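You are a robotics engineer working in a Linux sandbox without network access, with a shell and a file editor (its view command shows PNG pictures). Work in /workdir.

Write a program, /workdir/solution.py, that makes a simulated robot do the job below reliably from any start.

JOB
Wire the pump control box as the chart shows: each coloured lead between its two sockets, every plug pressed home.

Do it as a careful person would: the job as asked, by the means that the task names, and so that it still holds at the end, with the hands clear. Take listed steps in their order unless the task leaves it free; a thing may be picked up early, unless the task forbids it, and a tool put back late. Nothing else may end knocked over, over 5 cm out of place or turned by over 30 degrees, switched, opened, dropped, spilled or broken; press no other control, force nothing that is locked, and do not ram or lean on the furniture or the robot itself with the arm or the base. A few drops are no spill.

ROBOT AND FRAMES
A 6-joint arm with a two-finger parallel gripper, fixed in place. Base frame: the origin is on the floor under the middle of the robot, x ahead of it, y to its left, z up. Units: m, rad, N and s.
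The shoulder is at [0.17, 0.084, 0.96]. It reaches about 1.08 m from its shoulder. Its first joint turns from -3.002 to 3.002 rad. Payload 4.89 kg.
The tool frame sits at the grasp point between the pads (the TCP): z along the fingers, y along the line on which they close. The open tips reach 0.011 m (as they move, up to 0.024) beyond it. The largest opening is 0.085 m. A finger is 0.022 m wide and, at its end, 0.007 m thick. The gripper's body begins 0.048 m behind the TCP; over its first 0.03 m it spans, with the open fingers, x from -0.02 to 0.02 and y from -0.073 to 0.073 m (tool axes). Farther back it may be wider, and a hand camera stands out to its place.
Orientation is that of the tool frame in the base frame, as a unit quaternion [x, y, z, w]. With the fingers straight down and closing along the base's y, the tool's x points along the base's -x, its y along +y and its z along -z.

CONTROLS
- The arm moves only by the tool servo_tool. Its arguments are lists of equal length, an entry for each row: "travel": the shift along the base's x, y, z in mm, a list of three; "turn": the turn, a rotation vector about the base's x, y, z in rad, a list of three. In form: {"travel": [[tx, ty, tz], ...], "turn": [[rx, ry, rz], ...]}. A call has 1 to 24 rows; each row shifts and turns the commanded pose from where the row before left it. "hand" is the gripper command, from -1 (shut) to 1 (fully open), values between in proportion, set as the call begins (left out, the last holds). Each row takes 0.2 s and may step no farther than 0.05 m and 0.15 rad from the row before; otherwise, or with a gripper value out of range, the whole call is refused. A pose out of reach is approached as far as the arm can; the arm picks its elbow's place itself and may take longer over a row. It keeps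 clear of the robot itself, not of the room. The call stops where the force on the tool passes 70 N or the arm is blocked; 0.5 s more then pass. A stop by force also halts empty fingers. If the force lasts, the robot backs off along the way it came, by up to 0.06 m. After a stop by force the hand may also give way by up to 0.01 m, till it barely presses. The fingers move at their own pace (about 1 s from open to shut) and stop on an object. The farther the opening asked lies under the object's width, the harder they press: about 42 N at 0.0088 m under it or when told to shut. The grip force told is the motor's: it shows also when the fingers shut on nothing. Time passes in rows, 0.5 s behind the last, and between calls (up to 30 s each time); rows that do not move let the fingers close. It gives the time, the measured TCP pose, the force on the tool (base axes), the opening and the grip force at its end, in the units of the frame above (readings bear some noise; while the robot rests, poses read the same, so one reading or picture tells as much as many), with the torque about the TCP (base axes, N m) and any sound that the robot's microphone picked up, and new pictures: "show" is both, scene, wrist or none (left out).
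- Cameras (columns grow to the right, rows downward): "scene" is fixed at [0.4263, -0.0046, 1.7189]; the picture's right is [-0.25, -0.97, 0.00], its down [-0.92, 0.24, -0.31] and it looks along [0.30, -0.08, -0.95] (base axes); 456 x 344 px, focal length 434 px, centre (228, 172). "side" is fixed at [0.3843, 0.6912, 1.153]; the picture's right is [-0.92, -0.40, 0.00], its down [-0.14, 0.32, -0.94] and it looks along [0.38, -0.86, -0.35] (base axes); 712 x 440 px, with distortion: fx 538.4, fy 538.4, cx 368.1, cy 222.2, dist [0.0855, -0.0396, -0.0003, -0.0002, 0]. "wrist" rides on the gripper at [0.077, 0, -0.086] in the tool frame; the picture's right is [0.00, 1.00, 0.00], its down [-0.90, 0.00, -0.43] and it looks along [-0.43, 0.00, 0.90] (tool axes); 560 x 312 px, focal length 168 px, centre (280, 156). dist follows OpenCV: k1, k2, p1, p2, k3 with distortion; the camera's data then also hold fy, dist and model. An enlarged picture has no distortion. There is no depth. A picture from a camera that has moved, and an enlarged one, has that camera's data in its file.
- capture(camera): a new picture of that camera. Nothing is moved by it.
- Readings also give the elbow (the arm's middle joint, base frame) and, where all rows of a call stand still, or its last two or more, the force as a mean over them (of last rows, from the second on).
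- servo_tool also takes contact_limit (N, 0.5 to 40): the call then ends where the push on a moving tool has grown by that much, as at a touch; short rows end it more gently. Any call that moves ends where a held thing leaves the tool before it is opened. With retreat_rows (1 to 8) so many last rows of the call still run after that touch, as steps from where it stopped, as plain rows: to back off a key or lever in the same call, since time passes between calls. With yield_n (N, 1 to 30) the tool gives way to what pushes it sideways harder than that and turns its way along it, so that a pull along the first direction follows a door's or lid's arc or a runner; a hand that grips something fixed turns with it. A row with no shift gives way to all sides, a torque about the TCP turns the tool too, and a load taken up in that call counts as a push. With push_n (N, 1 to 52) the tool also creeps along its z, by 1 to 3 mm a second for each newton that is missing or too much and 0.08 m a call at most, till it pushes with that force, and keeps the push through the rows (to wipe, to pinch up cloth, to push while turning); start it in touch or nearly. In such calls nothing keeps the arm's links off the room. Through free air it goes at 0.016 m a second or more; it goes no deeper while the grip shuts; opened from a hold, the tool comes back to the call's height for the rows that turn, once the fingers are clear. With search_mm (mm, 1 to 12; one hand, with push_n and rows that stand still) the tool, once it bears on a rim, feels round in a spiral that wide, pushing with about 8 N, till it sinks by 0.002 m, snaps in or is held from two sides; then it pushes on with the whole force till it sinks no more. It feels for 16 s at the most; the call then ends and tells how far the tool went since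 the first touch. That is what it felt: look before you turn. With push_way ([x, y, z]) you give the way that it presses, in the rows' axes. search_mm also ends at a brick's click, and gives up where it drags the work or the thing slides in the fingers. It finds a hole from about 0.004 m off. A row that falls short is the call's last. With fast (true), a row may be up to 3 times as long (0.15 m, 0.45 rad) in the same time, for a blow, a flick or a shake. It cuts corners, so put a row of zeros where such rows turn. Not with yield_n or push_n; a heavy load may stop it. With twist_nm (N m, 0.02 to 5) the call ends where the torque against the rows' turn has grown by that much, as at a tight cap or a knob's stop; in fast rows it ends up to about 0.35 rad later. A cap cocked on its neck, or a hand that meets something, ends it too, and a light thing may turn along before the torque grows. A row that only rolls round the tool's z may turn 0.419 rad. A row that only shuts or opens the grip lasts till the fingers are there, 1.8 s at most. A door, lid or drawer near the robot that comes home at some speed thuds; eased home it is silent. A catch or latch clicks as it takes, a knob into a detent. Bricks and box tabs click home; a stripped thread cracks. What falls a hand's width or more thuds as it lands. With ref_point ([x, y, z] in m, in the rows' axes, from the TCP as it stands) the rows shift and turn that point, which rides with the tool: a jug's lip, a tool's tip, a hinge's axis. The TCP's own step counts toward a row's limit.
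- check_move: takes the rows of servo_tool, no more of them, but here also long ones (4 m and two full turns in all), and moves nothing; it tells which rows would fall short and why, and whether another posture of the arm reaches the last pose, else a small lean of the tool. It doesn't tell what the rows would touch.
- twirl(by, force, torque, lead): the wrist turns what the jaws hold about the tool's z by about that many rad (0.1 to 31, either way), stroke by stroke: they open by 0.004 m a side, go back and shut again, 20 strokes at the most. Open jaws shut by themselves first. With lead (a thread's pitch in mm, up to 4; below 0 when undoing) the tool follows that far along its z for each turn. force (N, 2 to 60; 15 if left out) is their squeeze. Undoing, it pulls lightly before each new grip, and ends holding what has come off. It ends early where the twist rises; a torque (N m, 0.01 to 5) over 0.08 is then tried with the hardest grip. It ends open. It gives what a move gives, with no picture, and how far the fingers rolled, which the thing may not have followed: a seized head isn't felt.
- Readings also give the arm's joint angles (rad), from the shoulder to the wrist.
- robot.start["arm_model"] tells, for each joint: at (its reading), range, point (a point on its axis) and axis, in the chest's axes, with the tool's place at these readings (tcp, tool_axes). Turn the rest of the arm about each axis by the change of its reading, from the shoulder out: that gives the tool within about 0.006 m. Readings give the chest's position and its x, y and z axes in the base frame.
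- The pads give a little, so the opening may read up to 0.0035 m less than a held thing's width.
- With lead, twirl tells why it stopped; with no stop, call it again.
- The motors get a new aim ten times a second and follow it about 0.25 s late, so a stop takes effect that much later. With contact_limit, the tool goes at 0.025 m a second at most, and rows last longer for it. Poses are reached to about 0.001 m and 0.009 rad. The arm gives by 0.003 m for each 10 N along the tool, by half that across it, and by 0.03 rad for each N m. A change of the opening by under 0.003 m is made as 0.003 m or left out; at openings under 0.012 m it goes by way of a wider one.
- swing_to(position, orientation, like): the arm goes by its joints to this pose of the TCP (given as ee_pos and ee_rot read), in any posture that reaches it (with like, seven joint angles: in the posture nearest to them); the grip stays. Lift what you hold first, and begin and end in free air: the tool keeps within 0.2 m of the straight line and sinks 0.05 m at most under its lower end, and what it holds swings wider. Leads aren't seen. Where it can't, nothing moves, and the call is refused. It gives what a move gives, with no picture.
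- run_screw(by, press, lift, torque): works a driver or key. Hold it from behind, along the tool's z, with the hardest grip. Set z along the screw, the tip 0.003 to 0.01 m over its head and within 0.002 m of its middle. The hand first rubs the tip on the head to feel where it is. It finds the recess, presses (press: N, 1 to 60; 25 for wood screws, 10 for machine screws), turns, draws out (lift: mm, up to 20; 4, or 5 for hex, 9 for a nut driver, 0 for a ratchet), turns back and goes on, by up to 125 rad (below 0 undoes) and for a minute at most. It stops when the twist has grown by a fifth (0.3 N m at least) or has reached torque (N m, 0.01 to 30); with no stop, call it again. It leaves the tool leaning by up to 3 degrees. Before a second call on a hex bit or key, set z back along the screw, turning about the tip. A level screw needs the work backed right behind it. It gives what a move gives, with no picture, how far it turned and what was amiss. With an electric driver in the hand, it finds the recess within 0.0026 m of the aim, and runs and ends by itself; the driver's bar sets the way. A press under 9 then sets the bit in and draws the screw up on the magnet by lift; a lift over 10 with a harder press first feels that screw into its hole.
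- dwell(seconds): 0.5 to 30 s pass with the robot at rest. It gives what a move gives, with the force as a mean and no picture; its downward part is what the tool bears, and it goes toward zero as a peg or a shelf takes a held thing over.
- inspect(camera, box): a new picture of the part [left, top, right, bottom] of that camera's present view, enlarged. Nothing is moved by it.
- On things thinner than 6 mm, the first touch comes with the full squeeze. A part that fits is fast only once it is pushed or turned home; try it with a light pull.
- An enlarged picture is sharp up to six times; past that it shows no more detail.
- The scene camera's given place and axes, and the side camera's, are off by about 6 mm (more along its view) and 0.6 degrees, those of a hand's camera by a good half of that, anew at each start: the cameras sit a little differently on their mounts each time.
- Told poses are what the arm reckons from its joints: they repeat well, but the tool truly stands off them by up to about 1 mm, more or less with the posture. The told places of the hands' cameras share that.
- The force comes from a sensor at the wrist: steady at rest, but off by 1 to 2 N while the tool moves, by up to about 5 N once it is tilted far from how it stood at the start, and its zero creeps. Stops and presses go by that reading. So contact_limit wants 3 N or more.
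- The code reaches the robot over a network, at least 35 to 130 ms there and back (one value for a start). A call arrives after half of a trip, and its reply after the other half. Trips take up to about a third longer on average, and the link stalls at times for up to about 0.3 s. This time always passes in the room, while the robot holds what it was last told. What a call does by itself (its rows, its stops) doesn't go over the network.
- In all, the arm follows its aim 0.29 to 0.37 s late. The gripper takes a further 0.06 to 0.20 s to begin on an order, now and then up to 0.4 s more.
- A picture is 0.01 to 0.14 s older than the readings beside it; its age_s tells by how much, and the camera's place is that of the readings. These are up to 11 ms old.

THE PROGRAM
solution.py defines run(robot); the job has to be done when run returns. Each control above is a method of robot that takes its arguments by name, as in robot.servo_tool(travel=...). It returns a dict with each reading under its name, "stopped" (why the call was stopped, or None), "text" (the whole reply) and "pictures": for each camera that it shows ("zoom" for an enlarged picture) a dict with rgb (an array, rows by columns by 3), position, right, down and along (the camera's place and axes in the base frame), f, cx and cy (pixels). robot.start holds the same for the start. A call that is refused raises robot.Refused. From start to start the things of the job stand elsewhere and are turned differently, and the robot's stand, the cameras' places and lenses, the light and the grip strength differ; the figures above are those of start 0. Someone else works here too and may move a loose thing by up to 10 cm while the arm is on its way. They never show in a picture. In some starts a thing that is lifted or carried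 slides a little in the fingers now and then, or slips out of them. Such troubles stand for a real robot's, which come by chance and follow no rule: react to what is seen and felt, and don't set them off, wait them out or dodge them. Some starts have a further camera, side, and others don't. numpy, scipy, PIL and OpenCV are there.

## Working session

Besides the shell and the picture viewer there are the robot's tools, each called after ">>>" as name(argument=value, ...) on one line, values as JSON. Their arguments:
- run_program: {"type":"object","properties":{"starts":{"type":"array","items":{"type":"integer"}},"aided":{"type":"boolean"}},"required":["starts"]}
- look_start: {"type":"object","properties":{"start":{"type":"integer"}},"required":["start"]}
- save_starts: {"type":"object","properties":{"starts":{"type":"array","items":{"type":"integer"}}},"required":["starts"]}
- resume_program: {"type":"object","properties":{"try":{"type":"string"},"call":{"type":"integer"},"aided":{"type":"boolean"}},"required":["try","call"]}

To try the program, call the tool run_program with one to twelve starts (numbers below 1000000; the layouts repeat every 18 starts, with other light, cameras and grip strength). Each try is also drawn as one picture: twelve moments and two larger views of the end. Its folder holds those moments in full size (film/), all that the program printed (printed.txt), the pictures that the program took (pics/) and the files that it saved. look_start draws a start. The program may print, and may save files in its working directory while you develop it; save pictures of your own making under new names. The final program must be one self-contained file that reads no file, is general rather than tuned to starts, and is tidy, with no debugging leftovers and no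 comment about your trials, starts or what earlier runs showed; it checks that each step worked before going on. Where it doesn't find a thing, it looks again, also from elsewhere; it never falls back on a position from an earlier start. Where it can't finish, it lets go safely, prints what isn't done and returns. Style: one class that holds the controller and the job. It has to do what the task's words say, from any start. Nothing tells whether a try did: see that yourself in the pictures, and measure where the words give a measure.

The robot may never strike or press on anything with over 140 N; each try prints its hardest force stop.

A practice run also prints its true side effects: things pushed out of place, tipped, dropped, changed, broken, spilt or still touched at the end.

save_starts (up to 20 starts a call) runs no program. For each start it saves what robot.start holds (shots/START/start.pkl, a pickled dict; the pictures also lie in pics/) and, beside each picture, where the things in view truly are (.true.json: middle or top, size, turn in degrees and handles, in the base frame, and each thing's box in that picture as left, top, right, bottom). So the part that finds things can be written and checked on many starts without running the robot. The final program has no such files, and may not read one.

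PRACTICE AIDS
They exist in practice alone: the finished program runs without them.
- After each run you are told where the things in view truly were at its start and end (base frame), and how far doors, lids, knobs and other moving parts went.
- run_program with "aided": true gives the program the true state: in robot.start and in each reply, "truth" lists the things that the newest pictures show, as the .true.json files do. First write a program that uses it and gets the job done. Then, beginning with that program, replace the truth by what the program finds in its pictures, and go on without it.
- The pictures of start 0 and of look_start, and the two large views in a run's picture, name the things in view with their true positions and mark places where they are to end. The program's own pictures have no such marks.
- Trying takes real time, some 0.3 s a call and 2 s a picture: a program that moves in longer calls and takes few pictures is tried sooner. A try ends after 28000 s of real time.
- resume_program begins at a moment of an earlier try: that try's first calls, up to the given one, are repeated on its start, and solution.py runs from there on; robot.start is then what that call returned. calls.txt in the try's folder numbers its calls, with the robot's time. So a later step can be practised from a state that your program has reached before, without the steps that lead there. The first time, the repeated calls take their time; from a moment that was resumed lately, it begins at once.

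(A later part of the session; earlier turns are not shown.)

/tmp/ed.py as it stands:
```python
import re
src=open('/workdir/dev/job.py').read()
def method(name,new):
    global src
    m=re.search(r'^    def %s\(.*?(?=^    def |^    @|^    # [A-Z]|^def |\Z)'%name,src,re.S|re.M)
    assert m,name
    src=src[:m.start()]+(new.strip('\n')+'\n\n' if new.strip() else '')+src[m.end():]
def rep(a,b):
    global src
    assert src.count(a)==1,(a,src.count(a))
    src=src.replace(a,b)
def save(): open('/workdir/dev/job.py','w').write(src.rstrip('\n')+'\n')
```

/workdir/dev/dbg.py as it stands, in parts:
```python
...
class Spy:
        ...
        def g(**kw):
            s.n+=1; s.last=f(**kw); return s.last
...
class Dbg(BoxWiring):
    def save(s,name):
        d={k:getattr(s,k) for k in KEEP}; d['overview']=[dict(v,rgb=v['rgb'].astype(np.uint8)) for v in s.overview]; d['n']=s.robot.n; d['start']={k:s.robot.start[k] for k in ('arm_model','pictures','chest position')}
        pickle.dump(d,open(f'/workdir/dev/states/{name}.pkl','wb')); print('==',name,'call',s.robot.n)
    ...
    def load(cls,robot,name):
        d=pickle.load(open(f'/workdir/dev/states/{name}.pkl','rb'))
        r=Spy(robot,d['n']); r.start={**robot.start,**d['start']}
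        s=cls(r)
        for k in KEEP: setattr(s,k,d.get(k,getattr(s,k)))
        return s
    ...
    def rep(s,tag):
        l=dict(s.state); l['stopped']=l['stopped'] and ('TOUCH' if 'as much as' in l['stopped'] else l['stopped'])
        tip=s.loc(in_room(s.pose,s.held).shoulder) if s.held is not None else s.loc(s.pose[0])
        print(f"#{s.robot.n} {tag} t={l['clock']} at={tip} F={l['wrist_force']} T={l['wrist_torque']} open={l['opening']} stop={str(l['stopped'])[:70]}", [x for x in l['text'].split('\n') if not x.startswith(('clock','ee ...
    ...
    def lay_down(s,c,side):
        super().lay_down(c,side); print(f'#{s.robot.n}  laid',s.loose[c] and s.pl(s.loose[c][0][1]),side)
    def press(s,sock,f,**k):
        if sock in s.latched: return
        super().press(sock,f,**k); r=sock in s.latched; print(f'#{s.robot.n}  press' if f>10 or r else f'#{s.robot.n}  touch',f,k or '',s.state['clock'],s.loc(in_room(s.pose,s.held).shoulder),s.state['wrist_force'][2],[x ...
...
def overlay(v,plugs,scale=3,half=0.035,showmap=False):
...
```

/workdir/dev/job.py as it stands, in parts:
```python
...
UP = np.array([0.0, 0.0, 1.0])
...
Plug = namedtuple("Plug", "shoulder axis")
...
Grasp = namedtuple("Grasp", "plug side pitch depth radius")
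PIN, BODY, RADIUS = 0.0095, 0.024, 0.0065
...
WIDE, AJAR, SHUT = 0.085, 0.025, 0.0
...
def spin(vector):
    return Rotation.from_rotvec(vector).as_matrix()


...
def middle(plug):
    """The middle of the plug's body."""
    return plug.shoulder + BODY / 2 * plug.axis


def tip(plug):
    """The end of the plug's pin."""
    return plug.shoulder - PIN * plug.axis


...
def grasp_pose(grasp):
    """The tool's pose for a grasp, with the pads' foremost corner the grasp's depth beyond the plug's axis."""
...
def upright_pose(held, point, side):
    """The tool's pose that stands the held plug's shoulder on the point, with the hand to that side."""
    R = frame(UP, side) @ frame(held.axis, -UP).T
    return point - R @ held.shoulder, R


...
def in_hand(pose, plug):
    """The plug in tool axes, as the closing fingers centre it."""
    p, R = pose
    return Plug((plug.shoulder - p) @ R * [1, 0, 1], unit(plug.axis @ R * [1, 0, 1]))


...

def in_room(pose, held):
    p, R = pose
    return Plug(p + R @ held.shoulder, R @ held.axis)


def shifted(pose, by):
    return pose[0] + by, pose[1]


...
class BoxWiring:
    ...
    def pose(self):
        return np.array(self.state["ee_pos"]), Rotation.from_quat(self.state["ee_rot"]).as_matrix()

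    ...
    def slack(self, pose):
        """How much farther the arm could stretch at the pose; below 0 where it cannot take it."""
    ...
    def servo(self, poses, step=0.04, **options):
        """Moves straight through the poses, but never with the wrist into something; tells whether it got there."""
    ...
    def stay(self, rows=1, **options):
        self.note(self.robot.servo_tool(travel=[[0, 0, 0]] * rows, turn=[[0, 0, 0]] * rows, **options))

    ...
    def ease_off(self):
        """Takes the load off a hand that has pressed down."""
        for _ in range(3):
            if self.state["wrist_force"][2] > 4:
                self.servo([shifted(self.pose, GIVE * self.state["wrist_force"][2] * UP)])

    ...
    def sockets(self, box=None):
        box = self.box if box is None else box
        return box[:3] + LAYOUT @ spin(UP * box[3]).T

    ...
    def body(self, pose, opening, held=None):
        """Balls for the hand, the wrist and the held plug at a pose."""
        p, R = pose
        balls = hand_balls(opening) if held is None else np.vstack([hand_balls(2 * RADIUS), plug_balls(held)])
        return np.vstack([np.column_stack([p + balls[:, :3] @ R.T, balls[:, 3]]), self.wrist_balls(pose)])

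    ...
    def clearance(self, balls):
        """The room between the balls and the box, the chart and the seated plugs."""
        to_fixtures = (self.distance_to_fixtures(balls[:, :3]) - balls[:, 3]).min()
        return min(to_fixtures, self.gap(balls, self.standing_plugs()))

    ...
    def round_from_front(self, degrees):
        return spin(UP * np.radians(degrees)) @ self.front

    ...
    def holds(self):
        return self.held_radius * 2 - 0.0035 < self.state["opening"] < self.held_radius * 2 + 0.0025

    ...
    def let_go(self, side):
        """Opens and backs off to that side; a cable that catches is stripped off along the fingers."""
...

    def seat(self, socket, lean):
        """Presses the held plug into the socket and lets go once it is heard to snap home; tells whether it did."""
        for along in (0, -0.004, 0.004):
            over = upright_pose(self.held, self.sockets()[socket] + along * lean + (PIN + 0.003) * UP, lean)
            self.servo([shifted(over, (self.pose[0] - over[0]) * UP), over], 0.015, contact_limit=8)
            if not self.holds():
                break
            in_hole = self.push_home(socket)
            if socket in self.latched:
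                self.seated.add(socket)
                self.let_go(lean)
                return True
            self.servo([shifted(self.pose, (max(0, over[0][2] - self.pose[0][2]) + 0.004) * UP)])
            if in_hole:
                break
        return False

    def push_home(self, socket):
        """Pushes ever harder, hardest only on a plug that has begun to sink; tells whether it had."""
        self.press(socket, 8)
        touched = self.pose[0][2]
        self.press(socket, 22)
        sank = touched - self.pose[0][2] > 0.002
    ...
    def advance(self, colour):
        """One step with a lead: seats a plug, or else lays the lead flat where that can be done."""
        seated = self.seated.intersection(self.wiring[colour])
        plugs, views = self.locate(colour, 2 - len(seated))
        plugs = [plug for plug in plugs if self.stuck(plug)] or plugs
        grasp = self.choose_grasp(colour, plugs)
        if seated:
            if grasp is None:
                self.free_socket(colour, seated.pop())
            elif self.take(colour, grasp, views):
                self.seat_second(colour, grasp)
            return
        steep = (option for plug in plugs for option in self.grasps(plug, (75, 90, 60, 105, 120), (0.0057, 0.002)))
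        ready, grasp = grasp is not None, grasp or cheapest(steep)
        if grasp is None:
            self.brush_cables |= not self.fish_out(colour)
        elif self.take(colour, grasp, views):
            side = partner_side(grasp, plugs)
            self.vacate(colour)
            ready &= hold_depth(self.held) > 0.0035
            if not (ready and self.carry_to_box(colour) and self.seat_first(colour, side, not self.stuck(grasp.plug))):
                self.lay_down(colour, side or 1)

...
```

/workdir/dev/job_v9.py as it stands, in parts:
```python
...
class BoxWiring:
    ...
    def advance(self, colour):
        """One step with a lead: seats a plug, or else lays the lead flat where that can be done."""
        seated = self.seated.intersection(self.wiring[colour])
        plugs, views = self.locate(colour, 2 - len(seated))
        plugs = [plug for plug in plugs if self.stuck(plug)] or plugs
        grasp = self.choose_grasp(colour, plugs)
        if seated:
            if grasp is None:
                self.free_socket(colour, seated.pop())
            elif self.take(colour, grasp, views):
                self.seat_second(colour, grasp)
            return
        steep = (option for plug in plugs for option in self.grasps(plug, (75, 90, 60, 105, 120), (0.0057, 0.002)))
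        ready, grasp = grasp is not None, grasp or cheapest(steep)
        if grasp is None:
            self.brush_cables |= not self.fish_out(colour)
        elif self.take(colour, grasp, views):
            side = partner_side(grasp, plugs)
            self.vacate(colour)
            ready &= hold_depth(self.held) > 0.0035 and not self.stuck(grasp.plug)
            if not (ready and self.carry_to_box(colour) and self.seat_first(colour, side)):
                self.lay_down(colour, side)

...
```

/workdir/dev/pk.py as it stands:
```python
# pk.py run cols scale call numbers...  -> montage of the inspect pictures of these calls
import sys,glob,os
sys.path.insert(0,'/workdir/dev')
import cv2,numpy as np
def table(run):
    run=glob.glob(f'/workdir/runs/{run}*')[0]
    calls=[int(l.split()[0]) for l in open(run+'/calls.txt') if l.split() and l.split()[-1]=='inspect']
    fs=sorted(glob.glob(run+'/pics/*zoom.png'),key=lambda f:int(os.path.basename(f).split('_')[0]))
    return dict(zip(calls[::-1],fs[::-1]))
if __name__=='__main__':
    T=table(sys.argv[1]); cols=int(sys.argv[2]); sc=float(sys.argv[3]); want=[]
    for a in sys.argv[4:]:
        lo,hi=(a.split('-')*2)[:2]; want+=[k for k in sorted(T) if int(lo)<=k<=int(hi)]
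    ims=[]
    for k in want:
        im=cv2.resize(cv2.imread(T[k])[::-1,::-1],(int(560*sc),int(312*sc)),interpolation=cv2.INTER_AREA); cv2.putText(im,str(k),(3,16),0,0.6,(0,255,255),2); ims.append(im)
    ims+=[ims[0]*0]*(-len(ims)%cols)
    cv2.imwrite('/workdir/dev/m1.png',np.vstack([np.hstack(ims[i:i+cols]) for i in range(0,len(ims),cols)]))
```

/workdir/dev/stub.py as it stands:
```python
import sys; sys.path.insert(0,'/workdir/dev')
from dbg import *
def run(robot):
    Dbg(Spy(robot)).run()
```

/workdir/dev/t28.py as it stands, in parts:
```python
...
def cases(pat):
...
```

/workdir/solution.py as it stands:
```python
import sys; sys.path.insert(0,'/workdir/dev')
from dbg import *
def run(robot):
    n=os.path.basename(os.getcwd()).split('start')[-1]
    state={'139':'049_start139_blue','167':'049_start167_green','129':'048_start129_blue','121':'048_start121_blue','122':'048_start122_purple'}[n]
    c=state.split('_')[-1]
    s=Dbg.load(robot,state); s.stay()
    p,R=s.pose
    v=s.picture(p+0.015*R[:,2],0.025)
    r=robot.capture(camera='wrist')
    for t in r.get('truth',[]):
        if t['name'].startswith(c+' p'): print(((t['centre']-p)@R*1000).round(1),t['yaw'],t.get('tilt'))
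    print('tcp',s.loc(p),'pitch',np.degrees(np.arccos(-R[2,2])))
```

>>> resume_program(try="049_start139", call=274, aided=true)

```text
start 139: the program ran to its end; ended at 503 s after 3 calls; force stops 0; side effects: cb blue lead a is still touched; picture: runs/051_start139/film.png
truly, at the start (base frame, m): brown lead middle [0.916, 0.28, 0.743]; brown plug middle [0.949, 0.225, 0.746], turned 12.0 degrees; brown plug middle [0.908, 0.216, 0.746], turned 12.0 degrees; red lead middle [0.776, 0.289, 0.743]; red plug middle [0.824, 0.248, 0.746], turned 30.0 degrees; red plug middle [0.789, 0.226, 0.746], turned 30.0 degrees; blue lead middle [0.723, 0.295, 0.745]; blue plug middle [0.726, 0.226, 0.747], turned -19.0 degrees; blue plug middle [0.687, 0.243, 0.746], turned -12.0 degrees; green lead middle [0.724, 0.25, 0.742]; green plug middle [0.743, 0.158, 0.746], turned 1.0 degrees; green plug middle [0.702, 0.156, 0.746], turned -2.0 degrees; black lead middle [0.924, -0.25, 0.743]; black plug middle [0.912, -0.187, 0.746], turned 30.0 degrees; black plug middle [0.876, -0.208, 0.746], turned 30.0 degrees; orange lead middle [0.754, -0.338, 0.743]
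truly, at the end (base frame, m): brown lead middle [0.827, 0.068, 0.854]; brown plug middle [0.823, 0.042, 0.794], turned -165.0 degrees; brown plug middle [0.821, 0.096, 0.794], turned -173.0 degrees; red lead middle [0.827, -0.021, 0.854]; red plug middle [0.823, -0.044, 0.794], turned -158.0 degrees; red plug middle [0.823, 0.004, 0.794], turned -161.0 degrees; blue lead middle [0.746, 0.049, 0.864]; blue plug middle [0.764, 0.096, 0.808], turned 22.0 degrees; blue plug middle [0.739, 0.005, 0.803], turned -21.0 degrees; green lead middle [0.724, 0.25, 0.742]; green plug middle [0.743, 0.158, 0.746], turned 0.0 degrees; green plug middle [0.702, 0.156, 0.746], turned -2.0 degrees; black lead middle [0.827, -0.109, 0.854]; black plug middle [0.823, -0.082, 0.794], turned 33.0 degrees; orange lead middle [0.771, -0.094, 0.856]; orange plug middle [0.742, -0.066, 0.794], turned 59.0 degrees
[-2.6 -0.  24.1] 22.0 12
[-74.5 -24.4  80.3] -21.0 13
tcp [ -6.1 132.   44.7] pitch 34.89636051898371
```

>>> resume_program(try="049_start167", call=418, aided=true)

```text
start 167: the program ran to its end; ended at 756 s after 3 calls; force stops 0; side effects: cb green lead b is still touched; picture: runs/052_start167/film.png
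truly, at the start (base frame, m): brown lead middle [0.909, 0.303, 0.743]; brown plug middle [0.91, 0.239, 0.746], turned -18.0 degrees; brown plug middle [0.87, 0.252, 0.746], turned -18.0 degrees; red lead middle [0.778, 0.394, 0.743]; red plug middle [0.807, 0.337, 0.746], turned 8.0 degrees; red plug middle [0.765, 0.331, 0.746], turned 8.0 degrees; blue lead middle [0.738, 0.32, 0.743]; blue plug middle [0.777, 0.266, 0.746], turned 15.0 degrees; blue plug middle [0.737, 0.255, 0.746], turned 15.0 degrees; green lead middle [0.649, 0.44, 0.742]; green plug middle [0.629, 0.347, 0.746], turned -25.0 degrees; green plug middle [0.591, 0.365, 0.746], turned -25.0 degrees; black lead middle [0.969, -0.095, 0.743]; black plug middle [0.991, -0.035, 0.746], turned 0.0 degrees; black plug middle [0.949, -0.034, 0.746], turned 0.0 degrees; orange lead middle [0.878, -0.176, 0.743]
truly, at the end (base frame, m): brown lead middle [0.828, 0.169, 0.854]; brown plug middle [0.823, 0.142, 0.794], turned -159.0 degrees; brown plug middle [0.822, 0.196, 0.794], turned -173.0 degrees; red lead middle [0.827, 0.08, 0.854]; red plug middle [0.823, 0.056, 0.794], turned -158.0 degrees; red plug middle [0.823, 0.104, 0.794], turned -157.0 degrees; blue lead middle [0.76, 0.161, 0.855]; blue plug middle [0.743, 0.126, 0.794], turned 173.0 degrees; blue plug middle [0.766, 0.196, 0.794], turned 173.0 degrees; green lead middle [0.706, 0.145, 0.815]; green plug middle [0.59, 0.117, 0.751], turned -68.0 degrees; green plug middle [0.71, 0.197, 0.807], turned 113.0 degrees; black lead middle [0.83, -0.008, 0.854]; black plug middle [0.823, 0.018, 0.794], turned 38.0 degrees; black plug middle [0.828, -0.036, 0.794], turned 37.0 degrees; orange lead middle [0.772, 0.006, 0.856]
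[ -38.  -120.2  115.2] -68.0 65
[-4.2 -0.  23.8] 113.0 1
tcp [-61.1 133.8  43. ] pitch 34.8969413236109
```

>>> resume_program(try="048_start129", call=253, aided=true)

```text
start 129: the program ran to its end; ended at 453 s after 3 calls; force stops 0; side effects: cb blue lead b is still touched; picture: runs/053_start129/film.png
truly, at the start (base frame, m): brown lead middle [0.802, 0.291, 0.743]; brown plug middle [0.815, 0.229, 0.746], turned -8.0 degrees; brown plug middle [0.773, 0.234, 0.746], turned -8.0 degrees; red lead middle [0.769, 0.226, 0.743]; red plug middle [0.763, 0.163, 0.746], turned -25.0 degrees; red plug middle [0.725, 0.181, 0.746], turned -25.0 degrees; blue lead middle [0.631, 0.26, 0.743]; blue plug middle [0.653, 0.198, 0.746], turned 1.0 degrees; blue plug middle [0.611, 0.197, 0.746], turned 1.0 degrees; green lead middle [0.497, 0.25, 0.742]; green plug middle [0.517, 0.157, 0.746], turned -1.0 degrees; green plug middle [0.475, 0.157, 0.746], turned -1.0 degrees; black lead middle [0.859, -0.291, 0.743]; black plug middle [0.848, -0.228, 0.746], turned 29.0 degrees; black plug middle [0.811, -0.248, 0.746], turned 29.0 degrees; orange lead middle [0.719, -0.298, 0.743]
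truly, at the end (base frame, m): brown lead middle [0.726, 0.068, 0.854]; brown plug middle [0.723, 0.042, 0.794], turned -157.0 degrees; brown plug middle [0.721, 0.096, 0.794], turned -157.0 degrees; red lead middle [0.729, -0.02, 0.853]; red plug middle [0.723, -0.044, 0.794], turned -157.0 degrees; red plug middle [0.723, 0.004, 0.794], turned -153.0 degrees; blue lead middle [0.669, 0.059, 0.866]; blue plug middle [0.648, 0.033, 0.803], turned 177.0 degrees; blue plug middle [0.665, 0.096, 0.809], turned 164.0 degrees; green lead middle [0.497, 0.25, 0.742]; green plug middle [0.517, 0.157, 0.746], turned -1.0 degrees; green plug middle [0.475, 0.157, 0.746], turned -1.0 degrees; black lead middle [0.729, -0.109, 0.853]; black plug middle [0.723, -0.082, 0.794], turned 22.0 degrees; black plug middle [0.728, -0.136, 0.794], turned -13.0 degrees; orange lead middle [0.672, -0.094, 0.856]
[-26.9 -56.1  47. ] 177.0 10
[-3.6  0.6 23.7] 164.0 12
tcp [-17.1 127.8  44.4] pitch 34.71479956327937
```

```bash
cd /workdir; cat > /tmp/e2.py <<'EOF'
exec(open('/tmp/ed.py').read())
rep('''def in_room(pose, held):''','''def slid(held, degrees):
    """The held plug once it has turned about its middle between the pads, the pin towards the hand's side."""
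    axis = spin([0, np.radians(degrees), 0]) @ held.axis
    return Plug(middle(held) - BODY / 2 * axis, axis)


def in_room(pose, held):''')
method('seat','''
    def seat(self, socket, lean):
        """Presses the held plug into the socket, allowing for a slide if it misses; lets go once it snaps home."""
        point = self.sockets()[socket]
        for slide in (0, 11, 22, -11):
            home = upright_pose(slid(self.held, slide), point, lean)
            if slide and (self.slack(home) < 0 or self.clearance(self.body(home, AJAR)) < 0):
                continue
            over = shifted(home, (PIN + 0.003) * UP)
            self.servo([shifted(over, (self.pose[0] - over[0]) * UP), over], 0.015, contact_limit=8)
            if not self.holds():
                break
            in_hole = self.push_home(socket)
            if socket in self.latched:
                self.seated.add(socket)
                self.let_go(lean)
                return True
            self.servo([shifted(self.pose, (max(0, over[0][2] - self.pose[0][2]) + 0.004) * UP)])
            if in_hole:
                break
        return False
''')
save()
EOF
cp dev/job.py dev/job_v9.py; python3 /tmp/e2.py
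cat >> dev/dbg.py <<'EOF'

class Askew2(Dbg):
    errors=[(12,0),(17,0),(7,0),(24,0),(12,1),(-10,0),(15,-1),(0,3),(20,1),(10,0),(28,0),(-15,0),(0,-3),(14,0)]
    def seat(s,k,lean):
        s.count=getattr(s,'count',0)+1; n=int(s.name.split('start')[-1]); s.out=getattr(s,'out',[])
        if s.count%2!=n%2 or len(s.out)>=7 or getattr(s,'failed',None): s.failed=False; return super().seat(k,lean)
        t,d=s.errors[(len(s.out)+7*(n//2))%14]; h=s.held; g=slid(h,-t)
        s.held=Plug(g.shoulder+np.cross([0,1,0],h.axis)*d/1000,g.axis); print('  ASKEW',t,d); n0=s.robot.n
        r=super().seat(k,lean); s.out.append(f"{t}/{d}:{'ok' if r else 'FAIL'}{s.robot.n-n0}"); s.failed=not r
        if not r and s.held is not None: s.held=h
        return r
    def run(s):
        super().run(); print(*s.out)
EOF
sed 's/Dbg(/Askew2(/' dev/stub.py > solution.py; cat solution.py
```

```text
import sys; sys.path.insert(0,'/workdir/dev')
from dbg import *
def run(robot):
    Askew2(Spy(robot)).run()
```

>>> run_program(starts=[0,1,2,3])

```text
start 0: the program ran to its end; ended at 749 s after 478 calls; force stops 0; side effects: none; picture: runs/054_start0/film.png
truly, at the start (base frame, m): brown lead middle [0.816, 0.166, 0.743]; brown plug middle [0.842, 0.107, 0.746], turned 4.0 degrees; brown plug middle [0.8, 0.104, 0.746], turned 4.0 degrees; red lead middle [0.722, 0.175, 0.743]; red plug middle [0.755, 0.122, 0.746], turned 16.0 degrees; red plug middle [0.715, 0.111, 0.746], turned 16.0 degrees; blue lead middle [0.69, 0.262, 0.743]; blue plug middle [0.695, 0.196, 0.746], turned -14.0 degrees; blue plug middle [0.654, 0.206, 0.746], turned -14.0 degrees; green lead middle [0.593, 0.189, 0.742]; green plug middle [0.58, 0.094, 0.746], turned -20.0 degrees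; green plug middle [0.541, 0.109, 0.746], turned -20.0 degrees; black lead middle [0.827, -0.346, 0.743]; black plug middle [0.865, -0.294, 0.746], turned -17.0 degrees; black plug middle [0.825, -0.282, 0.746], turned -17.0 degrees; orange lead middle [0.71, -0.372, 0.743]
truly, at the end (base frame, m): brown lead middle [0.779, 0.019, 0.854]; brown plug middle [0.774, -0.008, 0.794], turned -149.0 degrees; brown plug middle [0.771, 0.046, 0.794], turned -157.0 degrees; red lead middle [0.777, -0.074, 0.853]; red plug middle [0.773, -0.094, 0.794], turned -157.0 degrees; red plug middle [0.773, -0.046, 0.794], turned -155.0 degrees; blue lead middle [0.709, 0.01, 0.855]; blue plug middle [0.694, -0.024, 0.794], turned -157.0 degrees; blue plug middle [0.715, 0.046, 0.794], turned -125.0 degrees; green lead middle [0.672, -0.074, 0.848]; green plug middle [0.659, 0.045, 0.794], turned 112.0 degrees; green plug middle [0.652, -0.186, 0.794], turned 152.0 degrees; black lead middle [0.781, -0.159, 0.854]; black plug middle [0.774, -0.132, 0.794], turned 25.0 degrees; black plug middle [0.778, -0.186, 0.794], turned 37.0 degrees; orange lead middle [0.723, -0.145, 0.856]
looks 15 surveys 1 presses 22 laid 0 take-fails 0 no-partner 0 freed 0 again 0 pops 0 servo 1 travel 0
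#477 CHECK True  All leads are wired as the chart shows.
12/0:ok15 17/0:ok21 7/0:ok8 24/0:FAIL8 12/1:ok13 -10/0:ok13 15/-1:ok13

start 1: the program ran to its end; ended at 847 s after 519 calls; force stops 0; side effects: none; picture: runs/054_start1/film.png
truly, at the start (base frame, m): brown lead middle [0.83, 0.42, 0.743]; brown plug middle [0.834, 0.356, 0.746], turned -15.0 degrees; brown plug middle [0.794, 0.367, 0.746], turned -15.0 degrees; red lead middle [0.794, 0.313, 0.743]; red plug middle [0.812, 0.252, 0.746], turned -3.0 degrees; red plug middle [0.77, 0.254, 0.746], turned -3.0 degrees; blue lead middle [0.655, 0.42, 0.743]; blue plug middle [0.69, 0.364, 0.746], turned 13.0 degrees; blue plug middle [0.649, 0.354, 0.746], turned 14.0 degrees; green lead middle [0.558, 0.349, 0.742]; green plug middle [0.619, 0.276, 0.746], turned 27.0 degrees; green plug middle [0.581, 0.257, 0.746], turned 27.0 degrees; black lead middle [0.842, -0.21, 0.743]; black plug middle [0.865, -0.151, 0.746], turned -1.0 degrees; black plug middle [0.823, -0.15, 0.746], turned -2.0 degrees; orange lead middle [0.707, -0.207, 0.743]
truly, at the end (base frame, m): brown lead middle [0.778, 0.169, 0.854]; brown plug middle [0.773, 0.142, 0.794], turned -144.0 degrees; brown plug middle [0.771, 0.196, 0.794], turned -171.0 degrees; red lead middle [0.777, 0.082, 0.854]; red plug middle [0.773, 0.056, 0.794], turned -146.0 degrees; red plug middle [0.773, 0.104, 0.794], turned -155.0 degrees; blue lead middle [0.709, 0.159, 0.855]; blue plug middle [0.693, 0.126, 0.794], turned -179.0 degrees; blue plug middle [0.715, 0.196, 0.794], turned 173.0 degrees; green lead middle [0.673, 0.077, 0.833]; green plug middle [0.652, -0.036, 0.794], turned -66.0 degrees; green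 plug middle [0.659, 0.196, 0.794], turned 113.0 degrees; black lead middle [0.772, -0.012, 0.853]; black plug middle [0.773, 0.017, 0.794], turned 27.0 degrees; black plug middle [0.777, -0.037, 0.794], turned 37.0 degrees; orange lead middle [0.724, 0.007, 0.855]
looks 17 surveys 1 presses 23 laid 2 take-fails 0 no-partner 0 freed 0 again 0 pops 0 servo 4 travel 0
#518 CHECK True  All leads are wired as the chart shows.
12/0:ok14 17/0:FAIL8 7/0:ok14 24/0:FAIL8 12/1:ok13 -10/0:ok15 15/-1:ok13

start 2: the program ran to its end; ended at 1208 s after 746 calls; force stops 0; side effects: none; picture: runs/054_start2/film.png
truly, at the start (base frame, m): brown lead middle [0.939, 0.424, 0.743]; brown plug middle [0.956, 0.362, 0.746], turned -4.0 degrees; brown plug middle [0.914, 0.365, 0.746], turned -3.0 degrees; red lead middle [0.829, 0.444, 0.743]; red plug middle [0.822, 0.38, 0.746], turned -25.0 degrees; red plug middle [0.785, 0.398, 0.746], turned -24.0 degrees; blue lead middle [0.75, 0.367, 0.743]; blue plug middle [0.756, 0.301, 0.746], turned -13.0 degrees; blue plug middle [0.715, 0.311, 0.746], turned -13.0 degrees; green lead middle [0.559, 0.447, 0.742]; green plug middle [0.606, 0.364, 0.746], turned 16.0 degrees; green plug middle [0.565, 0.352, 0.746], turned 16.0 degrees; black lead middle [0.854, -0.203, 0.743]; black plug middle [0.838, -0.142, 0.746], turned 34.0 degrees; black plug middle [0.803, -0.165, 0.746], turned 33.0 degrees; orange lead middle [0.766, -0.152, 0.743]
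truly, at the end (base frame, m): brown lead middle [0.829, 0.22, 0.854]; brown plug middle [0.824, 0.192, 0.794], turned -128.0 degrees; brown plug middle [0.822, 0.246, 0.794], turned -157.0 degrees; red lead middle [0.819, 0.131, 0.853]; red plug middle [0.824, 0.106, 0.794], turned -159.0 degrees; red plug middle [0.823, 0.154, 0.794], turned -110.0 degrees; blue lead middle [0.761, 0.209, 0.855]; blue plug middle [0.743, 0.176, 0.794], turned -175.0 degrees; blue plug middle [0.766, 0.246, 0.794], turned 170.0 degrees; green lead middle [0.725, 0.126, 0.835]; green plug middle [0.702, 0.013, 0.794], turned -71.0 degrees; green plug middle [0.709, 0.246, 0.794], turned 113.0 degrees; black lead middle [0.831, 0.041, 0.854]; black plug middle [0.824, 0.068, 0.794], turned 22.0 degrees; black plug middle [0.828, 0.014, 0.794], turned 24.0 degrees; orange lead middle [0.778, 0.057, 0.853]
looks 24 surveys 1 presses 32 laid 6 take-fails 0 no-partner 0 freed 0 again 1 pops 0 servo 10 travel 0
#694 CHECK False #745 CHECK True  All leads are wired as the chart shows.
0/3:FAIL14 20/1:FAIL8 10/0:ok15 28/0:FAIL8 -15/0:FAIL11 0/-3:FAIL22 14/0:FAIL15

start 3: the program ran to its end; ended at 1051 s after 613 calls; force stops 0; side effects: none; picture: runs/054_start3/film.png
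truly, at the start (base frame, m): brown lead middle [0.802, 0.291, 0.743]; brown plug middle [0.815, 0.229, 0.746], turned -8.0 degrees; brown plug middle [0.773, 0.234, 0.746], turned -8.0 degrees; red lead middle [0.769, 0.226, 0.743]; red plug middle [0.763, 0.163, 0.746], turned -25.0 degrees; red plug middle [0.725, 0.181, 0.746], turned -25.0 degrees; blue lead middle [0.631, 0.26, 0.743]; blue plug middle [0.653, 0.198, 0.746], turned 1.0 degrees; blue plug middle [0.611, 0.197, 0.746], turned 1.0 degrees; green lead middle [0.497, 0.25, 0.742]; green plug middle [0.517, 0.157, 0.746], turned -1.0 degrees; green plug middle [0.475, 0.157, 0.746], turned -1.0 degrees; black lead middle [0.859, -0.291, 0.743]; black plug middle [0.848, -0.228, 0.746], turned 29.0 degrees; black plug middle [0.811, -0.248, 0.746], turned 29.0 degrees; orange lead middle [0.719, -0.298, 0.743]
truly, at the end (base frame, m): brown lead middle [0.726, 0.069, 0.854]; brown plug middle [0.723, 0.042, 0.794], turned -157.0 degrees; brown plug middle [0.721, 0.096, 0.794], turned -156.0 degrees; red lead middle [0.728, -0.02, 0.853]; red plug middle [0.723, -0.044, 0.794], turned -157.0 degrees; red plug middle [0.723, 0.004, 0.794], turned -161.0 degrees; blue lead middle [0.658, 0.059, 0.855]; blue plug middle [0.643, 0.026, 0.794], turned 176.0 degrees; blue plug middle [0.665, 0.096, 0.794], turned 173.0 degrees; green lead middle [0.624, -0.022, 0.845]; green plug middle [0.609, 0.096, 0.794], turned 113.0 degrees; green plug middle [0.602, -0.136, 0.794], turned 162.0 degrees; black lead middle [0.731, -0.109, 0.853]; black plug middle [0.723, -0.082, 0.794], turned 21.0 degrees; black plug middle [0.728, -0.136, 0.794], turned 37.0 degrees; orange lead middle [0.673, -0.094, 0.856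]
looks 20 surveys 1 presses 30 laid 4 take-fails 0 no-partner 0 freed 0 again 0 pops 0 servo 6 travel 0
#612 CHECK True  All leads are wired as the chart shows.
0/3:FAIL18 20/1:FAIL8 10/0:FAIL8 28/0:FAIL8 -15/0:ok14 0/-3:FAIL19 14/0:ok20
```

```bash
cd /workdir; for n in 0 1 2 3; do sed -E 's/array|heard: | \[\]$//g; s/ +/ /g; s/\[ /[/g' runs/054_start$n/log.txt | awk '/ASKEW/{printf "\n%s:",$0; on=1; k=0; next} on&&/seat /{if(k++){on=0}else printf " %s %s %s",$2,$3,$4; next} on&&/touch|press/{gsub(/[\[\]]/,""); printf " |%s %s F%d%s", $3,$7,$8,(/snap/?" snap":""); next} on&&/look/{on=0}'; done
```

```text
 ASKEW 12 0: overload OUT 0 |8 9.1 F8 |22 8.2 F20 |8 8.9 F6 |22 0.1 F20 snap
 ASKEW 17 0: switch OUT 0 |8 8.5 F7 |22 7.4 F21 |8 8.8 F6 |22 8.6 F21 |8 7.8 F7 |22 0.6 F20 snap
 ASKEW 7 0: switch IN 0 |8 6.3 F6 |22 0.4 F21 snap
 ASKEW 24 0: capacitor C 0 |8 7.3 F8 |22 3.9 F20 |30 -4.5 F24
 ASKEW 12 1: capacitor A 0 |8 9.1 F9 |22 8.2 F21 |8 8.2 F7 |22 0.1 F20 snap
 ASKEW -10 0: motor MAIN 90 |8 10.9 F6 |22 10.2 F20 |8 7.4 F5 |22 1.5 F22 snap
 ASKEW 15 -1: mains E -90 |8 9.3 F8 |22 9.1 F22 |8 6.5 F7 |22 0.4 F20 snap
 ASKEW 12 0: motor COM 15 |8 9.3 F9 |22 7.9 F22 |8 8.6 F6 |22 -0.1 F20 snap
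 ASKEW 17 0: overload IN 0 |8 9.4 F7 |22 6.9 F20 |30 2.9 F27
 ASKEW 7 0: switch OUT 0 |8 9.6 F8 |22 8.5 F20 |8 7.1 F6 |22 0. F21 snap
 ASKEW 24 0: switch IN 0 |8 7.8 F7 |22 4.5 F20 |30 -7.1 F21
 ASKEW 12 1: motor START 75 |8 9.6 F8 |22 8.6 F21 |8 9.1 F7 |22 0.3 F20 snap
 ASKEW -10 0: mains N -30 |8 10.3 F6 |22 10.1 F21 |8 7.1 F7 |22 0.9 F22 snap
 ASKEW 15 -1: motor MAIN 90 |8 9.1 F6 |22 8.9 F20 |8 7.8 F4 |22 0.4 F21 snap
 ASKEW 0 3: motor COM 0 |8 9.6 F7 |22 9.5 F22 |8 8.2 F8 |22 7.6 F21
 ASKEW 20 1: overload IN 0 |8 7.9 F8 |22 5.3 F21 |30 -8. F18
 ASKEW 10 0: switch OUT -45 |8 8.9 F8 |22 8.6 F21 |8 6.7 F7 |22 -0.1 F22 snap
 ASKEW 28 0: switch IN 0 |8 7.2 F7 |22 1.5 F19 |30 -6.7 F25
 ASKEW -15 0: motor START 75 |8 8.9 F6 |22 8.4 F21 |8 9.7 F8 |22 9.4 F22
 ASKEW 0 -3: capacitor C 0 |8 11.4 F7 |22 11.2 F21 |8 10.8 F6 |22 10.6 F20 |8 12.7 F1 |22 9.3 F21 |30 6.2 F28
 ASKEW 14 0: mains N -30 |8 9.6 F8 |22 8.2 F20 |8 8.1 F8 |22 5.8 F22 |30 4.9 F29
 ASKEW 0 3: motor COM 15 |8 10.2 F8 |22 10.2 F21 |8 9.1 F7 |22 7.9 F22 |8 9.6 F7 |22 8.5 F22
 ASKEW 20 1: overload OUT 0 |8 8.2 F8 |22 4.7 F20 |30 -3.9 F24
 ASKEW 10 0: overload IN 0 |8 9.4 F6 |22 5.5 F20 |30 2.8 F28
 ASKEW 28 0: switch OUT 0 |8 7.2 F9 |22 2.4 F19 |30 -5.8 F28
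 ASKEW -15 0: switch IN 0 |8 10. F7 |22 9.9 F21 |8 8.5 F7 |22 1.1 F20 snap
 ASKEW 0 -3: motor START 75 |8 9.9 F8 |22 10.1 F21 |8 8.8 F9 |22 7.8 F20 |8 7.3 F1 |22 3.6 F18 |30 0.1 F29
 ASKEW 14 0: capacitor C 0 |8 9.2 F7 |22 7.9 F20 |8 8.7 F8 |22 8.3 F20 |8 7.6 F5 |22 0. F21 snap
```

```bash
cd /workdir; grep -h "T=" runs/054_start2/log.txt | cut -c1-150 | head -5; cat >> dev/dbg.py <<'EOF'

class Feel(Askew2):
    def push_home(s,k):
        s.stay(3); f0,t0=np.array(s.state['wrist_force']),np.array(s.state['wrist_torque'])
        s.stay(3); f1,t1=np.array(s.state['wrist_force']),np.array(s.state['wrist_torque'])
        s.press(k,8); out=[]
        for i in range(3):
            F,T=np.array(s.state['wrist_force'])-f1,np.array(s.state['wrist_torque'])-t1
            R=s.pose[1]; F,T=F@R,T@R; side=np.cross([0,1,0],s.held.axis)*-1
            out.append(f"F{np.linalg.norm(F):.1f} off {1000*(T-np.cross(tip(s.held),F))[1]/np.cross(side,F)[1]:.1f}")
            if i<2: s.stay(3)
        print('  FEEL',f1-f0,t1-t0,out)
        touched=s.pose[0][2]; s.press(k,22); sank=touched-s.pose[0][2]>0.002
        if sank: s.press(k,30)
        s.ease_off(); return sank
EOF
sed 's/Dbg(/Feel(/' dev/stub.py > solution.py
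```

```text
#35    servo err 27.2 t=60.5 at=[   0.5 -360.7  -35.7] F=[0.0, -0.2, 1.6] T=[0.04, -0.02, -0.01] open=0.012 stop=TOUCH []
#37 put down t=64.2 at=[  -0.5 -415.3   13.2] F=[-0.7, 0.3, 0.0] T=[-0.03, -0.07, -0.04] open=0.0248 stop=None []
#90    servo err 79.8 t=153.9 at=[  51.5 -120.4    8.2] F=[1.1, 0.2, 2.4] T=[0.02, 0.1, -0.05] open=0.012 stop=TOUCH []
#92 put down t=157.8 at=[   1.1 -101.3   60.1] F=[0.4, 0.6, 0.9] T=[0.02, 0.1, -0.08] open=0.0248 stop=None []
#130    servo err 25.0 t=220.3 at=[-39.7 299.8 -35.3] F=[0.4, 0.1, 1.1] T=[0.01, 0.0, 0.01] open=0.012 stop=TOUCH []
```

>>> run_program(starts=[0])

```text
start 0: the program ran to its end; ended at 975 s after 627 calls; force stops 0; side effects: none; picture: runs/055_start0/film.png
truly, at the start (base frame, m): brown lead middle [0.816, 0.166, 0.743]; brown plug middle [0.842, 0.107, 0.746], turned 4.0 degrees; brown plug middle [0.8, 0.104, 0.746], turned 4.0 degrees; red lead middle [0.722, 0.175, 0.743]; red plug middle [0.755, 0.122, 0.746], turned 16.0 degrees; red plug middle [0.715, 0.111, 0.746], turned 16.0 degrees; blue lead middle [0.69, 0.262, 0.743]; blue plug middle [0.695, 0.196, 0.746], turned -14.0 degrees; blue plug middle [0.654, 0.206, 0.746], turned -14.0 degrees; green lead middle [0.593, 0.189, 0.742]; green plug middle [0.58, 0.094, 0.746], turned -20.0 degrees; green plug middle [0.541, 0.109, 0.746], turned -20.0 degrees; black lead middle [0.827, -0.346, 0.743]; black plug middle [0.865, -0.294, 0.746], turned -17.0 degrees; black plug middle [0.825, -0.282, 0.746], turned -17.0 degrees; orange lead middle [0.71, -0.372, 0.743]
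truly, at the end (base frame, m): brown lead middle [0.778, 0.018, 0.854]; brown plug middle [0.774, -0.008, 0.794], turned -161.0 degrees; brown plug middle [0.771, 0.046, 0.794], turned -172.0 degrees; red lead middle [0.779, -0.074, 0.853]; red plug middle [0.773, -0.094, 0.794], turned -157.0 degrees; red plug middle [0.774, -0.046, 0.794], turned -157.0 degrees; blue lead middle [0.707, 0.01, 0.855]; blue plug middle [0.692, -0.024, 0.794], turned -158.0 degrees; blue plug middle [0.715, 0.046, 0.794], turned -161.0 degrees; green lead middle [0.668, -0.073, 0.851]; green plug middle [0.659, 0.046, 0.794], turned 113.0 degrees; green plug middle [0.652, -0.186, 0.794], turned 131.0 degrees; black lead middle [0.781, -0.159, 0.854]; black plug middle [0.774, -0.132, 0.794], turned 37.0 degrees; black plug middle [0.778, -0.186, 0.794], turned 37.0 degrees; orange lead middle [0.721, -0.145, 0.856]
looks 17 surveys 2 presses 25 laid 1 take-fails 0 no-partner 2 freed 0 again 0 pops 0 servo 2 travel 0
#626 CHECK True  All leads are wired as the chart shows.
12/0:ok23 17/0:ok34 7/0:ok11 24/0:FAIL12 12/1:ok31 -10/0:FAIL11 15/-1:ok24
```

```bash
cd /workdir; grep "ASKEW\|FEEL\| seat" runs/055_start0/log.txt | sed -E 's/ +/ /g; s/spot.*//' | cut -c1-150
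```

```text
 seat motor COM 15 
 FEEL [-0.1 0. -0.1] [ 0.01 -0.02 -0.01] ['F7.0 off -2.1', 'F6.9 off -10.0', 'F6.8 off -5.0']
 ASKEW 12 0
 seat overload OUT 0 
 FEEL [-0.3 0.1 0. ] [-0.02 -0.02 -0.02] ['F5.6 off -11.0', 'F5.7 off -2.5', 'F5.9 off 3.9']
 FEEL [-0.1 -0.2 0.2] [0.03 0.01 0.01] ['F7.0 off 35.2', 'F6.8 off 24.8', 'F6.6 off 19.6']
 seat overload IN 0 
 FEEL [0. 0.1 0.1] [ 0. 0.02 -0.01] ['F5.8 off -18.3', 'F5.8 off -30.6', 'F5.8 off -23.1']
 ASKEW 17 0
 seat switch OUT 0 
 FEEL [ 0.2 -0.1 -0.1] [0.02 0.01 0.01] ['F8.3 off 8.1', 'F8.4 off 11.1', 'F8.5 off 11.1']
 FEEL [ 0.1 0.2 -0.2] [-0.02 -0.02 -0.01] ['F6.7 off 7.3', 'F6.7 off 7.3', 'F6.3 off 7.8']
 FEEL [0.1 0. 0. ] [0.02 0.01 0.02] ['F7.7 off 44.0', 'F7.7 off 37.3', 'F7.5 off 31.8']
 seat mains L -15 
 FEEL [0.3 0. 0.1] [ 0.01 0.04 -0.01] ['F6.4 off 13.0', 'F6.2 off 9.2', 'F6.3 off 15.2']
 ASKEW 7 0
 seat switch IN 0 
 FEEL [-0.1 -0.1 -0.1] [ 0.03 -0.02 0.01] ['F7.2 off -13.7', 'F7.0 off -14.0', 'F7.3 off -9.4']
 seat motor START 75 
 FEEL [-0.2 -0.1 0.1] [ 0. -0.02 -0.01] ['F7.9 off -4.7', 'F8.0 off -6.5', 'F7.7 off -6.3']
 ASKEW 24 0
 seat capacitor C 0 
 FEEL [0.2 0. 0. ] [0.01 0.03 0. ] ['F7.7 off -3.2', 'F7.9 off -1.6', 'F7.7 off -0.6']
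 seat capacitor C 0 
 FEEL [ 0. 0.1 -0.5] [ 0. -0.04 0. ] ['F8.6 off 16.6', 'F8.5 off 15.4', 'F8.9 off 16.2']
 ASKEW 12 1
 seat capacitor A 0 
 FEEL [0.4 0.1 0. ] [-0.02 0.05 0.01] ['F7.6 off -5.9', 'F7.5 off -1.5', 'F7.6 off -7.8']
 FEEL [ 0.1 -0.1 0. ] [ 0.01 0.01 -0.01] ['F8.6 off 7.0', 'F8.4 off -0.7', 'F8.6 off 0.6']
 FEEL [-0.1 -0.1 0.1] [ 0.02 -0.01 0.01] ['F6.9 off 9.1', 'F7.0 off 15.3', 'F7.0 off 14.6']
 seat mains N 0 
 FEEL [0. 0.2 0.1] [-0.02 0.02 -0.01] ['F7.1 off 19.8', 'F6.5 off 13.8', 'F6.9 off 21.0']
 ASKEW -10 0
 seat motor MAIN 90 
 FEEL [-0.1 0.1 0.3] [-0.05 -0.02 -0.01] ['F8.2 off 10.8', 'F8.4 off 10.5', 'F8.3 off 9.7']
 seat motor MAIN 90 
 FEEL [ 0. -0.2 0. ] [0.03 0. 0. ] ['F7.9 off -4.3', 'F7.9 off -4.3', 'F7.9 off -9.6']
 ASKEW 15 -1
 seat capacitor B 0 
 FEEL [ 0. 0. -0.3] [ 0. -0.02 0. ] ['F8.6 off 18.2', 'F8.6 off 21.9', 'F8.6 off 25.2']
 FEEL [-0.4 0. 0. ] [ 0.01 -0.04 -0.01] ['F7.7 off 34.4', 'F7.6 off 33.2', 'F7.4 off 27.0']
 seat mains E -90 
 FEEL [0. 0. 0.1] [0.01 0.01 0. ] ['F10.1 off 13.8', 'F9.8 off 12.0', 'F9.9 off 11.6']
 seat motor E 60 
 FEEL [-0.2 -0.2 -0.2] [ 0.02 -0.02 0. ] ['F6.8 off 19.5', 'F6.6 off 14.8', 'F6.8 off 19.6']
```

```bash
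cd /workdir; cat dev/t28.py; grep -l inhand runs/*/log.txt | wc -l; grep -l inhand runs/*/log.txt | sed 's/_start.*//' | uniq | tr '\n' ' '; grep -h inhand runs/*/log.txt | shuf -n 12 --random-source=dev/job.py | cut -c1-170; python3 dev/t28.py 2>&1 | tail -30
```

```text
from dbg import *
import pk,glob,re
def cases(pat):
  for d in sorted(glob.glob('/workdir/runs/'+pat+'_start*')):
    run=os.path.basename(d); L=open(d+'/log.txt').read().split('\n'); T=pk.table(run); s=None
    for i,l in enumerate(L):
        if l.startswith('=='):
            col=l.split()[1].split('_')[-1]
            s=s or offline(f'{run}_{col}')
        if ' inhand' not in l: continue
        k=int(l.split()[0][1:]); nxt=[]
        for x in L[i+2:]:
            if ' touch ' in x or ' press ' in x: nxt.append(x)
            elif 'servo err' not in x: break
        if not nxt: continue
        sock=np.array(SOCKETS[re.match(r'  seat (\w+ \w+)',L[i+1])[1]]); lean=np.radians(int(L[i+1].split()[3]))
        pos=lambda x:np.array([float(q) for q in re.search(r'\[(.*?)\]',x)[1].split()])
        last=[x for x in nxt if ' touch ' in x][-1]
        along=(pos(last)[:2]-sock)@[-np.cos(lean),-np.sin(lean)]
        yield run,k,col,s,getview(run,k,s),len([x for x in nxt if ' touch ' in x]),'snap' in nxt[-1],along,pos(nxt[0])[2]
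if __name__=='__main__':
    ims=[]
    for j,(run,k,col,s,v,n,ok,along,z) in enumerate(cases('0[23][890]')):
        if n>1 or not ok or j%12==0:
            pl=in_room(v['pose'],v['held']); v['range']=np.linalg.norm(pl.shoulder-v['eye'])
            im=overlay(v,[pl],scale=2,half=0.026)[::-1,::-1].copy(); cv2.putText(im,f'{run[1:3]}s{run[9:]} {k} n{n} {ok} {along:.0f}',(3,16),0,0.5,(0,255,255),2); ims.append(im)
    s=offline('030_start9_orange')
    for k in (173,175):
        v=s.colour_view(getview('030_start9',k,s),'orange'); pl=Plug(s.box[:3]+s.box_axes@[0.018,-0.186,-0.036],s.box_axes@[0,-1,0])
        ims+=[overlay(v,[pl],2,0.06),overlay(v,[pl],2,0.06,showmap=True)]
    ims+=[ims[0]*0]*(-len(ims)%4)
    cv2.imwrite('m1.png',np.vstack([np.hstack(ims[i:i+4]) for i in range(0,len(ims),4)]))
8
runs/028 runs/029 runs/030 #91  inhand
#271  inhand
#389  inhand
#258  inhand
#289  inhand
#106  inhand
#208  inhand
#402  inhand
#56  inhand
#325  inhand
#110  inhand
#255  inhand
Traceback (most recent call last):
  File "/workdir/dev/t28.py", line 23, in <module>
    for j,(run,k,col,s,v,n,ok,along,z) in enumerate(cases('0[23][890]')):
                                          ~~~~~~~~~^^^^^^^^^^^^^^^^^^^^^
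  File "/workdir/dev/t28.py", line 5, in cases
    run=os.path.basename(d); L=open(d+'/log.txt').read().split('\n'); T=pk.table(run); s=None
                               ~~~~^^^^^^^^^^^^^^
FileNotFoundError: [Errno 2] No such file or directory: '/workdir/runs/038_start49/log.txt'
```

```bash
cd /workdir/dev; cat > t31.py <<'EOF'
from t28 import *
C=[c for p in ('028','029','030') for c in cases(p)]
pickle.dump([(run,k,col,s.white,{a:b for a,b in v.items()},n,ok,along,z) for run,k,col,s,v,n,ok,along,z in C],open('/tmp/inhand.pkl','wb'))
print(len(C),C[0][4]['f'],C[0][4]['rgb'].shape)
ims=[]
for j,(run,k,col,s,v,n,ok,along,z) in enumerate(C):
    if n>1 or not ok or j%9==0:
        pl=in_room(v['pose'],v['held']); v['range']=np.linalg.norm(pl.shoulder-v['eye'])
        im=overlay(v,[pl],scale=2,half=0.028)[::-1,::-1][:,50:250].copy(); cv2.putText(im,f'{j} n{n} {ok} {along:.0f}',(3,16),0,0.5,(0,255,255),2); ims.append(im)
ims=ims[:18]; ims+=[ims[0]*0]*(-len(ims)%6)
cv2.imwrite('m1.png',np.vstack([np.hstack(ims[i:i+6]) for i in range(0,len(ims),6)]))
EOF
python3 t31.py
```

```text
93 1003.5 (312, 560, 3)
```

View /workdir/dev/m1.png

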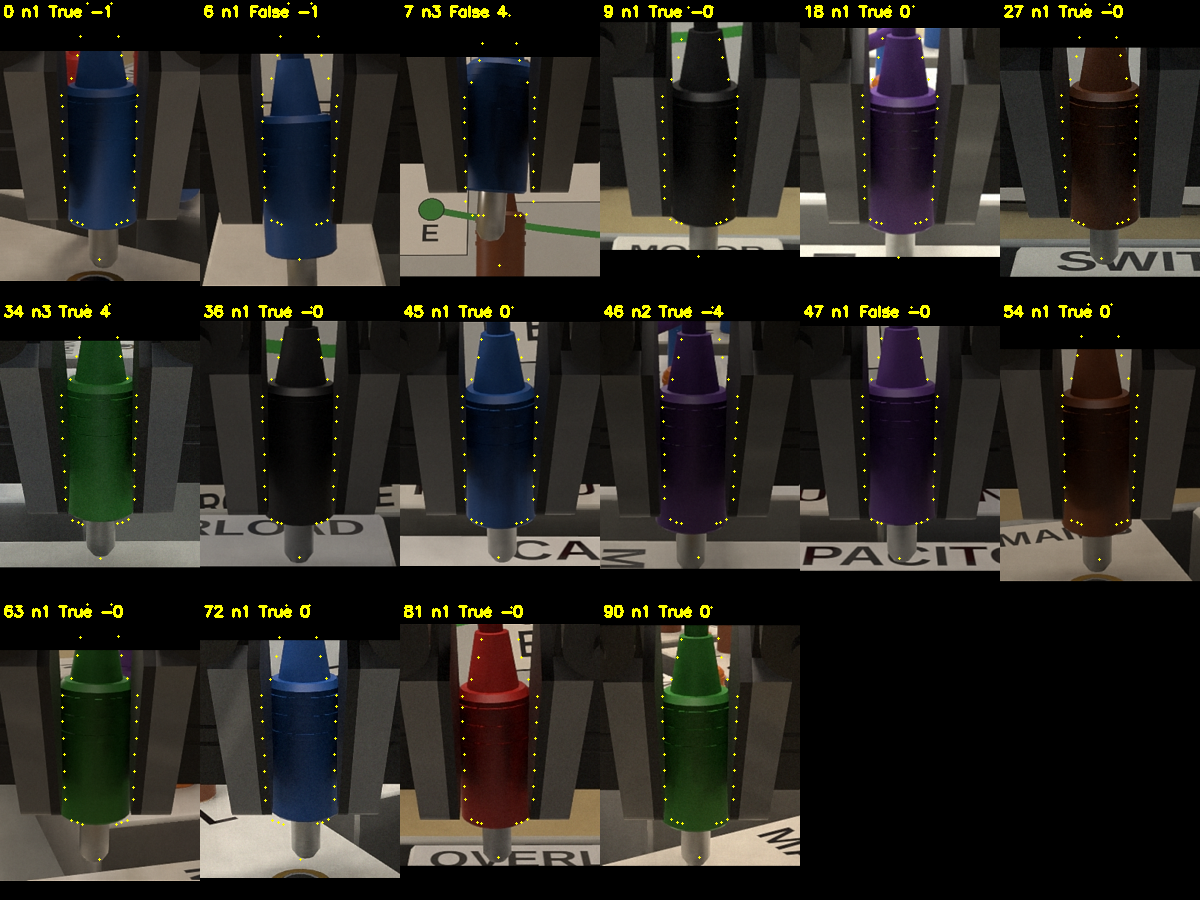

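```bash
cd /workdir; cat > /tmp/e3.py <<'EOF'
exec(open('/tmp/ed.py').read())
rep('self.lay_down(colour, side or 1)','self.lay_down(colour, side)')
rep('for slide in (0, 11, 22, -11):','for slide in (0, 12, 23, -11):')
save()
EOF
python3 /tmp/e3.py
cat > solution.py <<'EOF'
import sys; sys.path.insert(0,'/workdir/dev')
from dbg import *
def run(robot):
    n=os.path.basename(os.getcwd()).split('start')[-1]
    state,k,lean={'139':('049_start139_blue',1,-90),'129':('048_start129_blue',1,-45),'122':('048_start122_purple',9,90),'4':('045_start4_purple',9,90)}[n]
    s=Dbg.load(robot,state); s.stay()
    g=Grasp(Plug(np.zeros(3),np.array([1.,0,0])),UP,35,0.0057,RADIUS); s.held=in_hand(grasp_pose(g),g.plug)
    print(s.seat(k,s.round_from_front(lean)))
EOF
```

```text
(no output)
```

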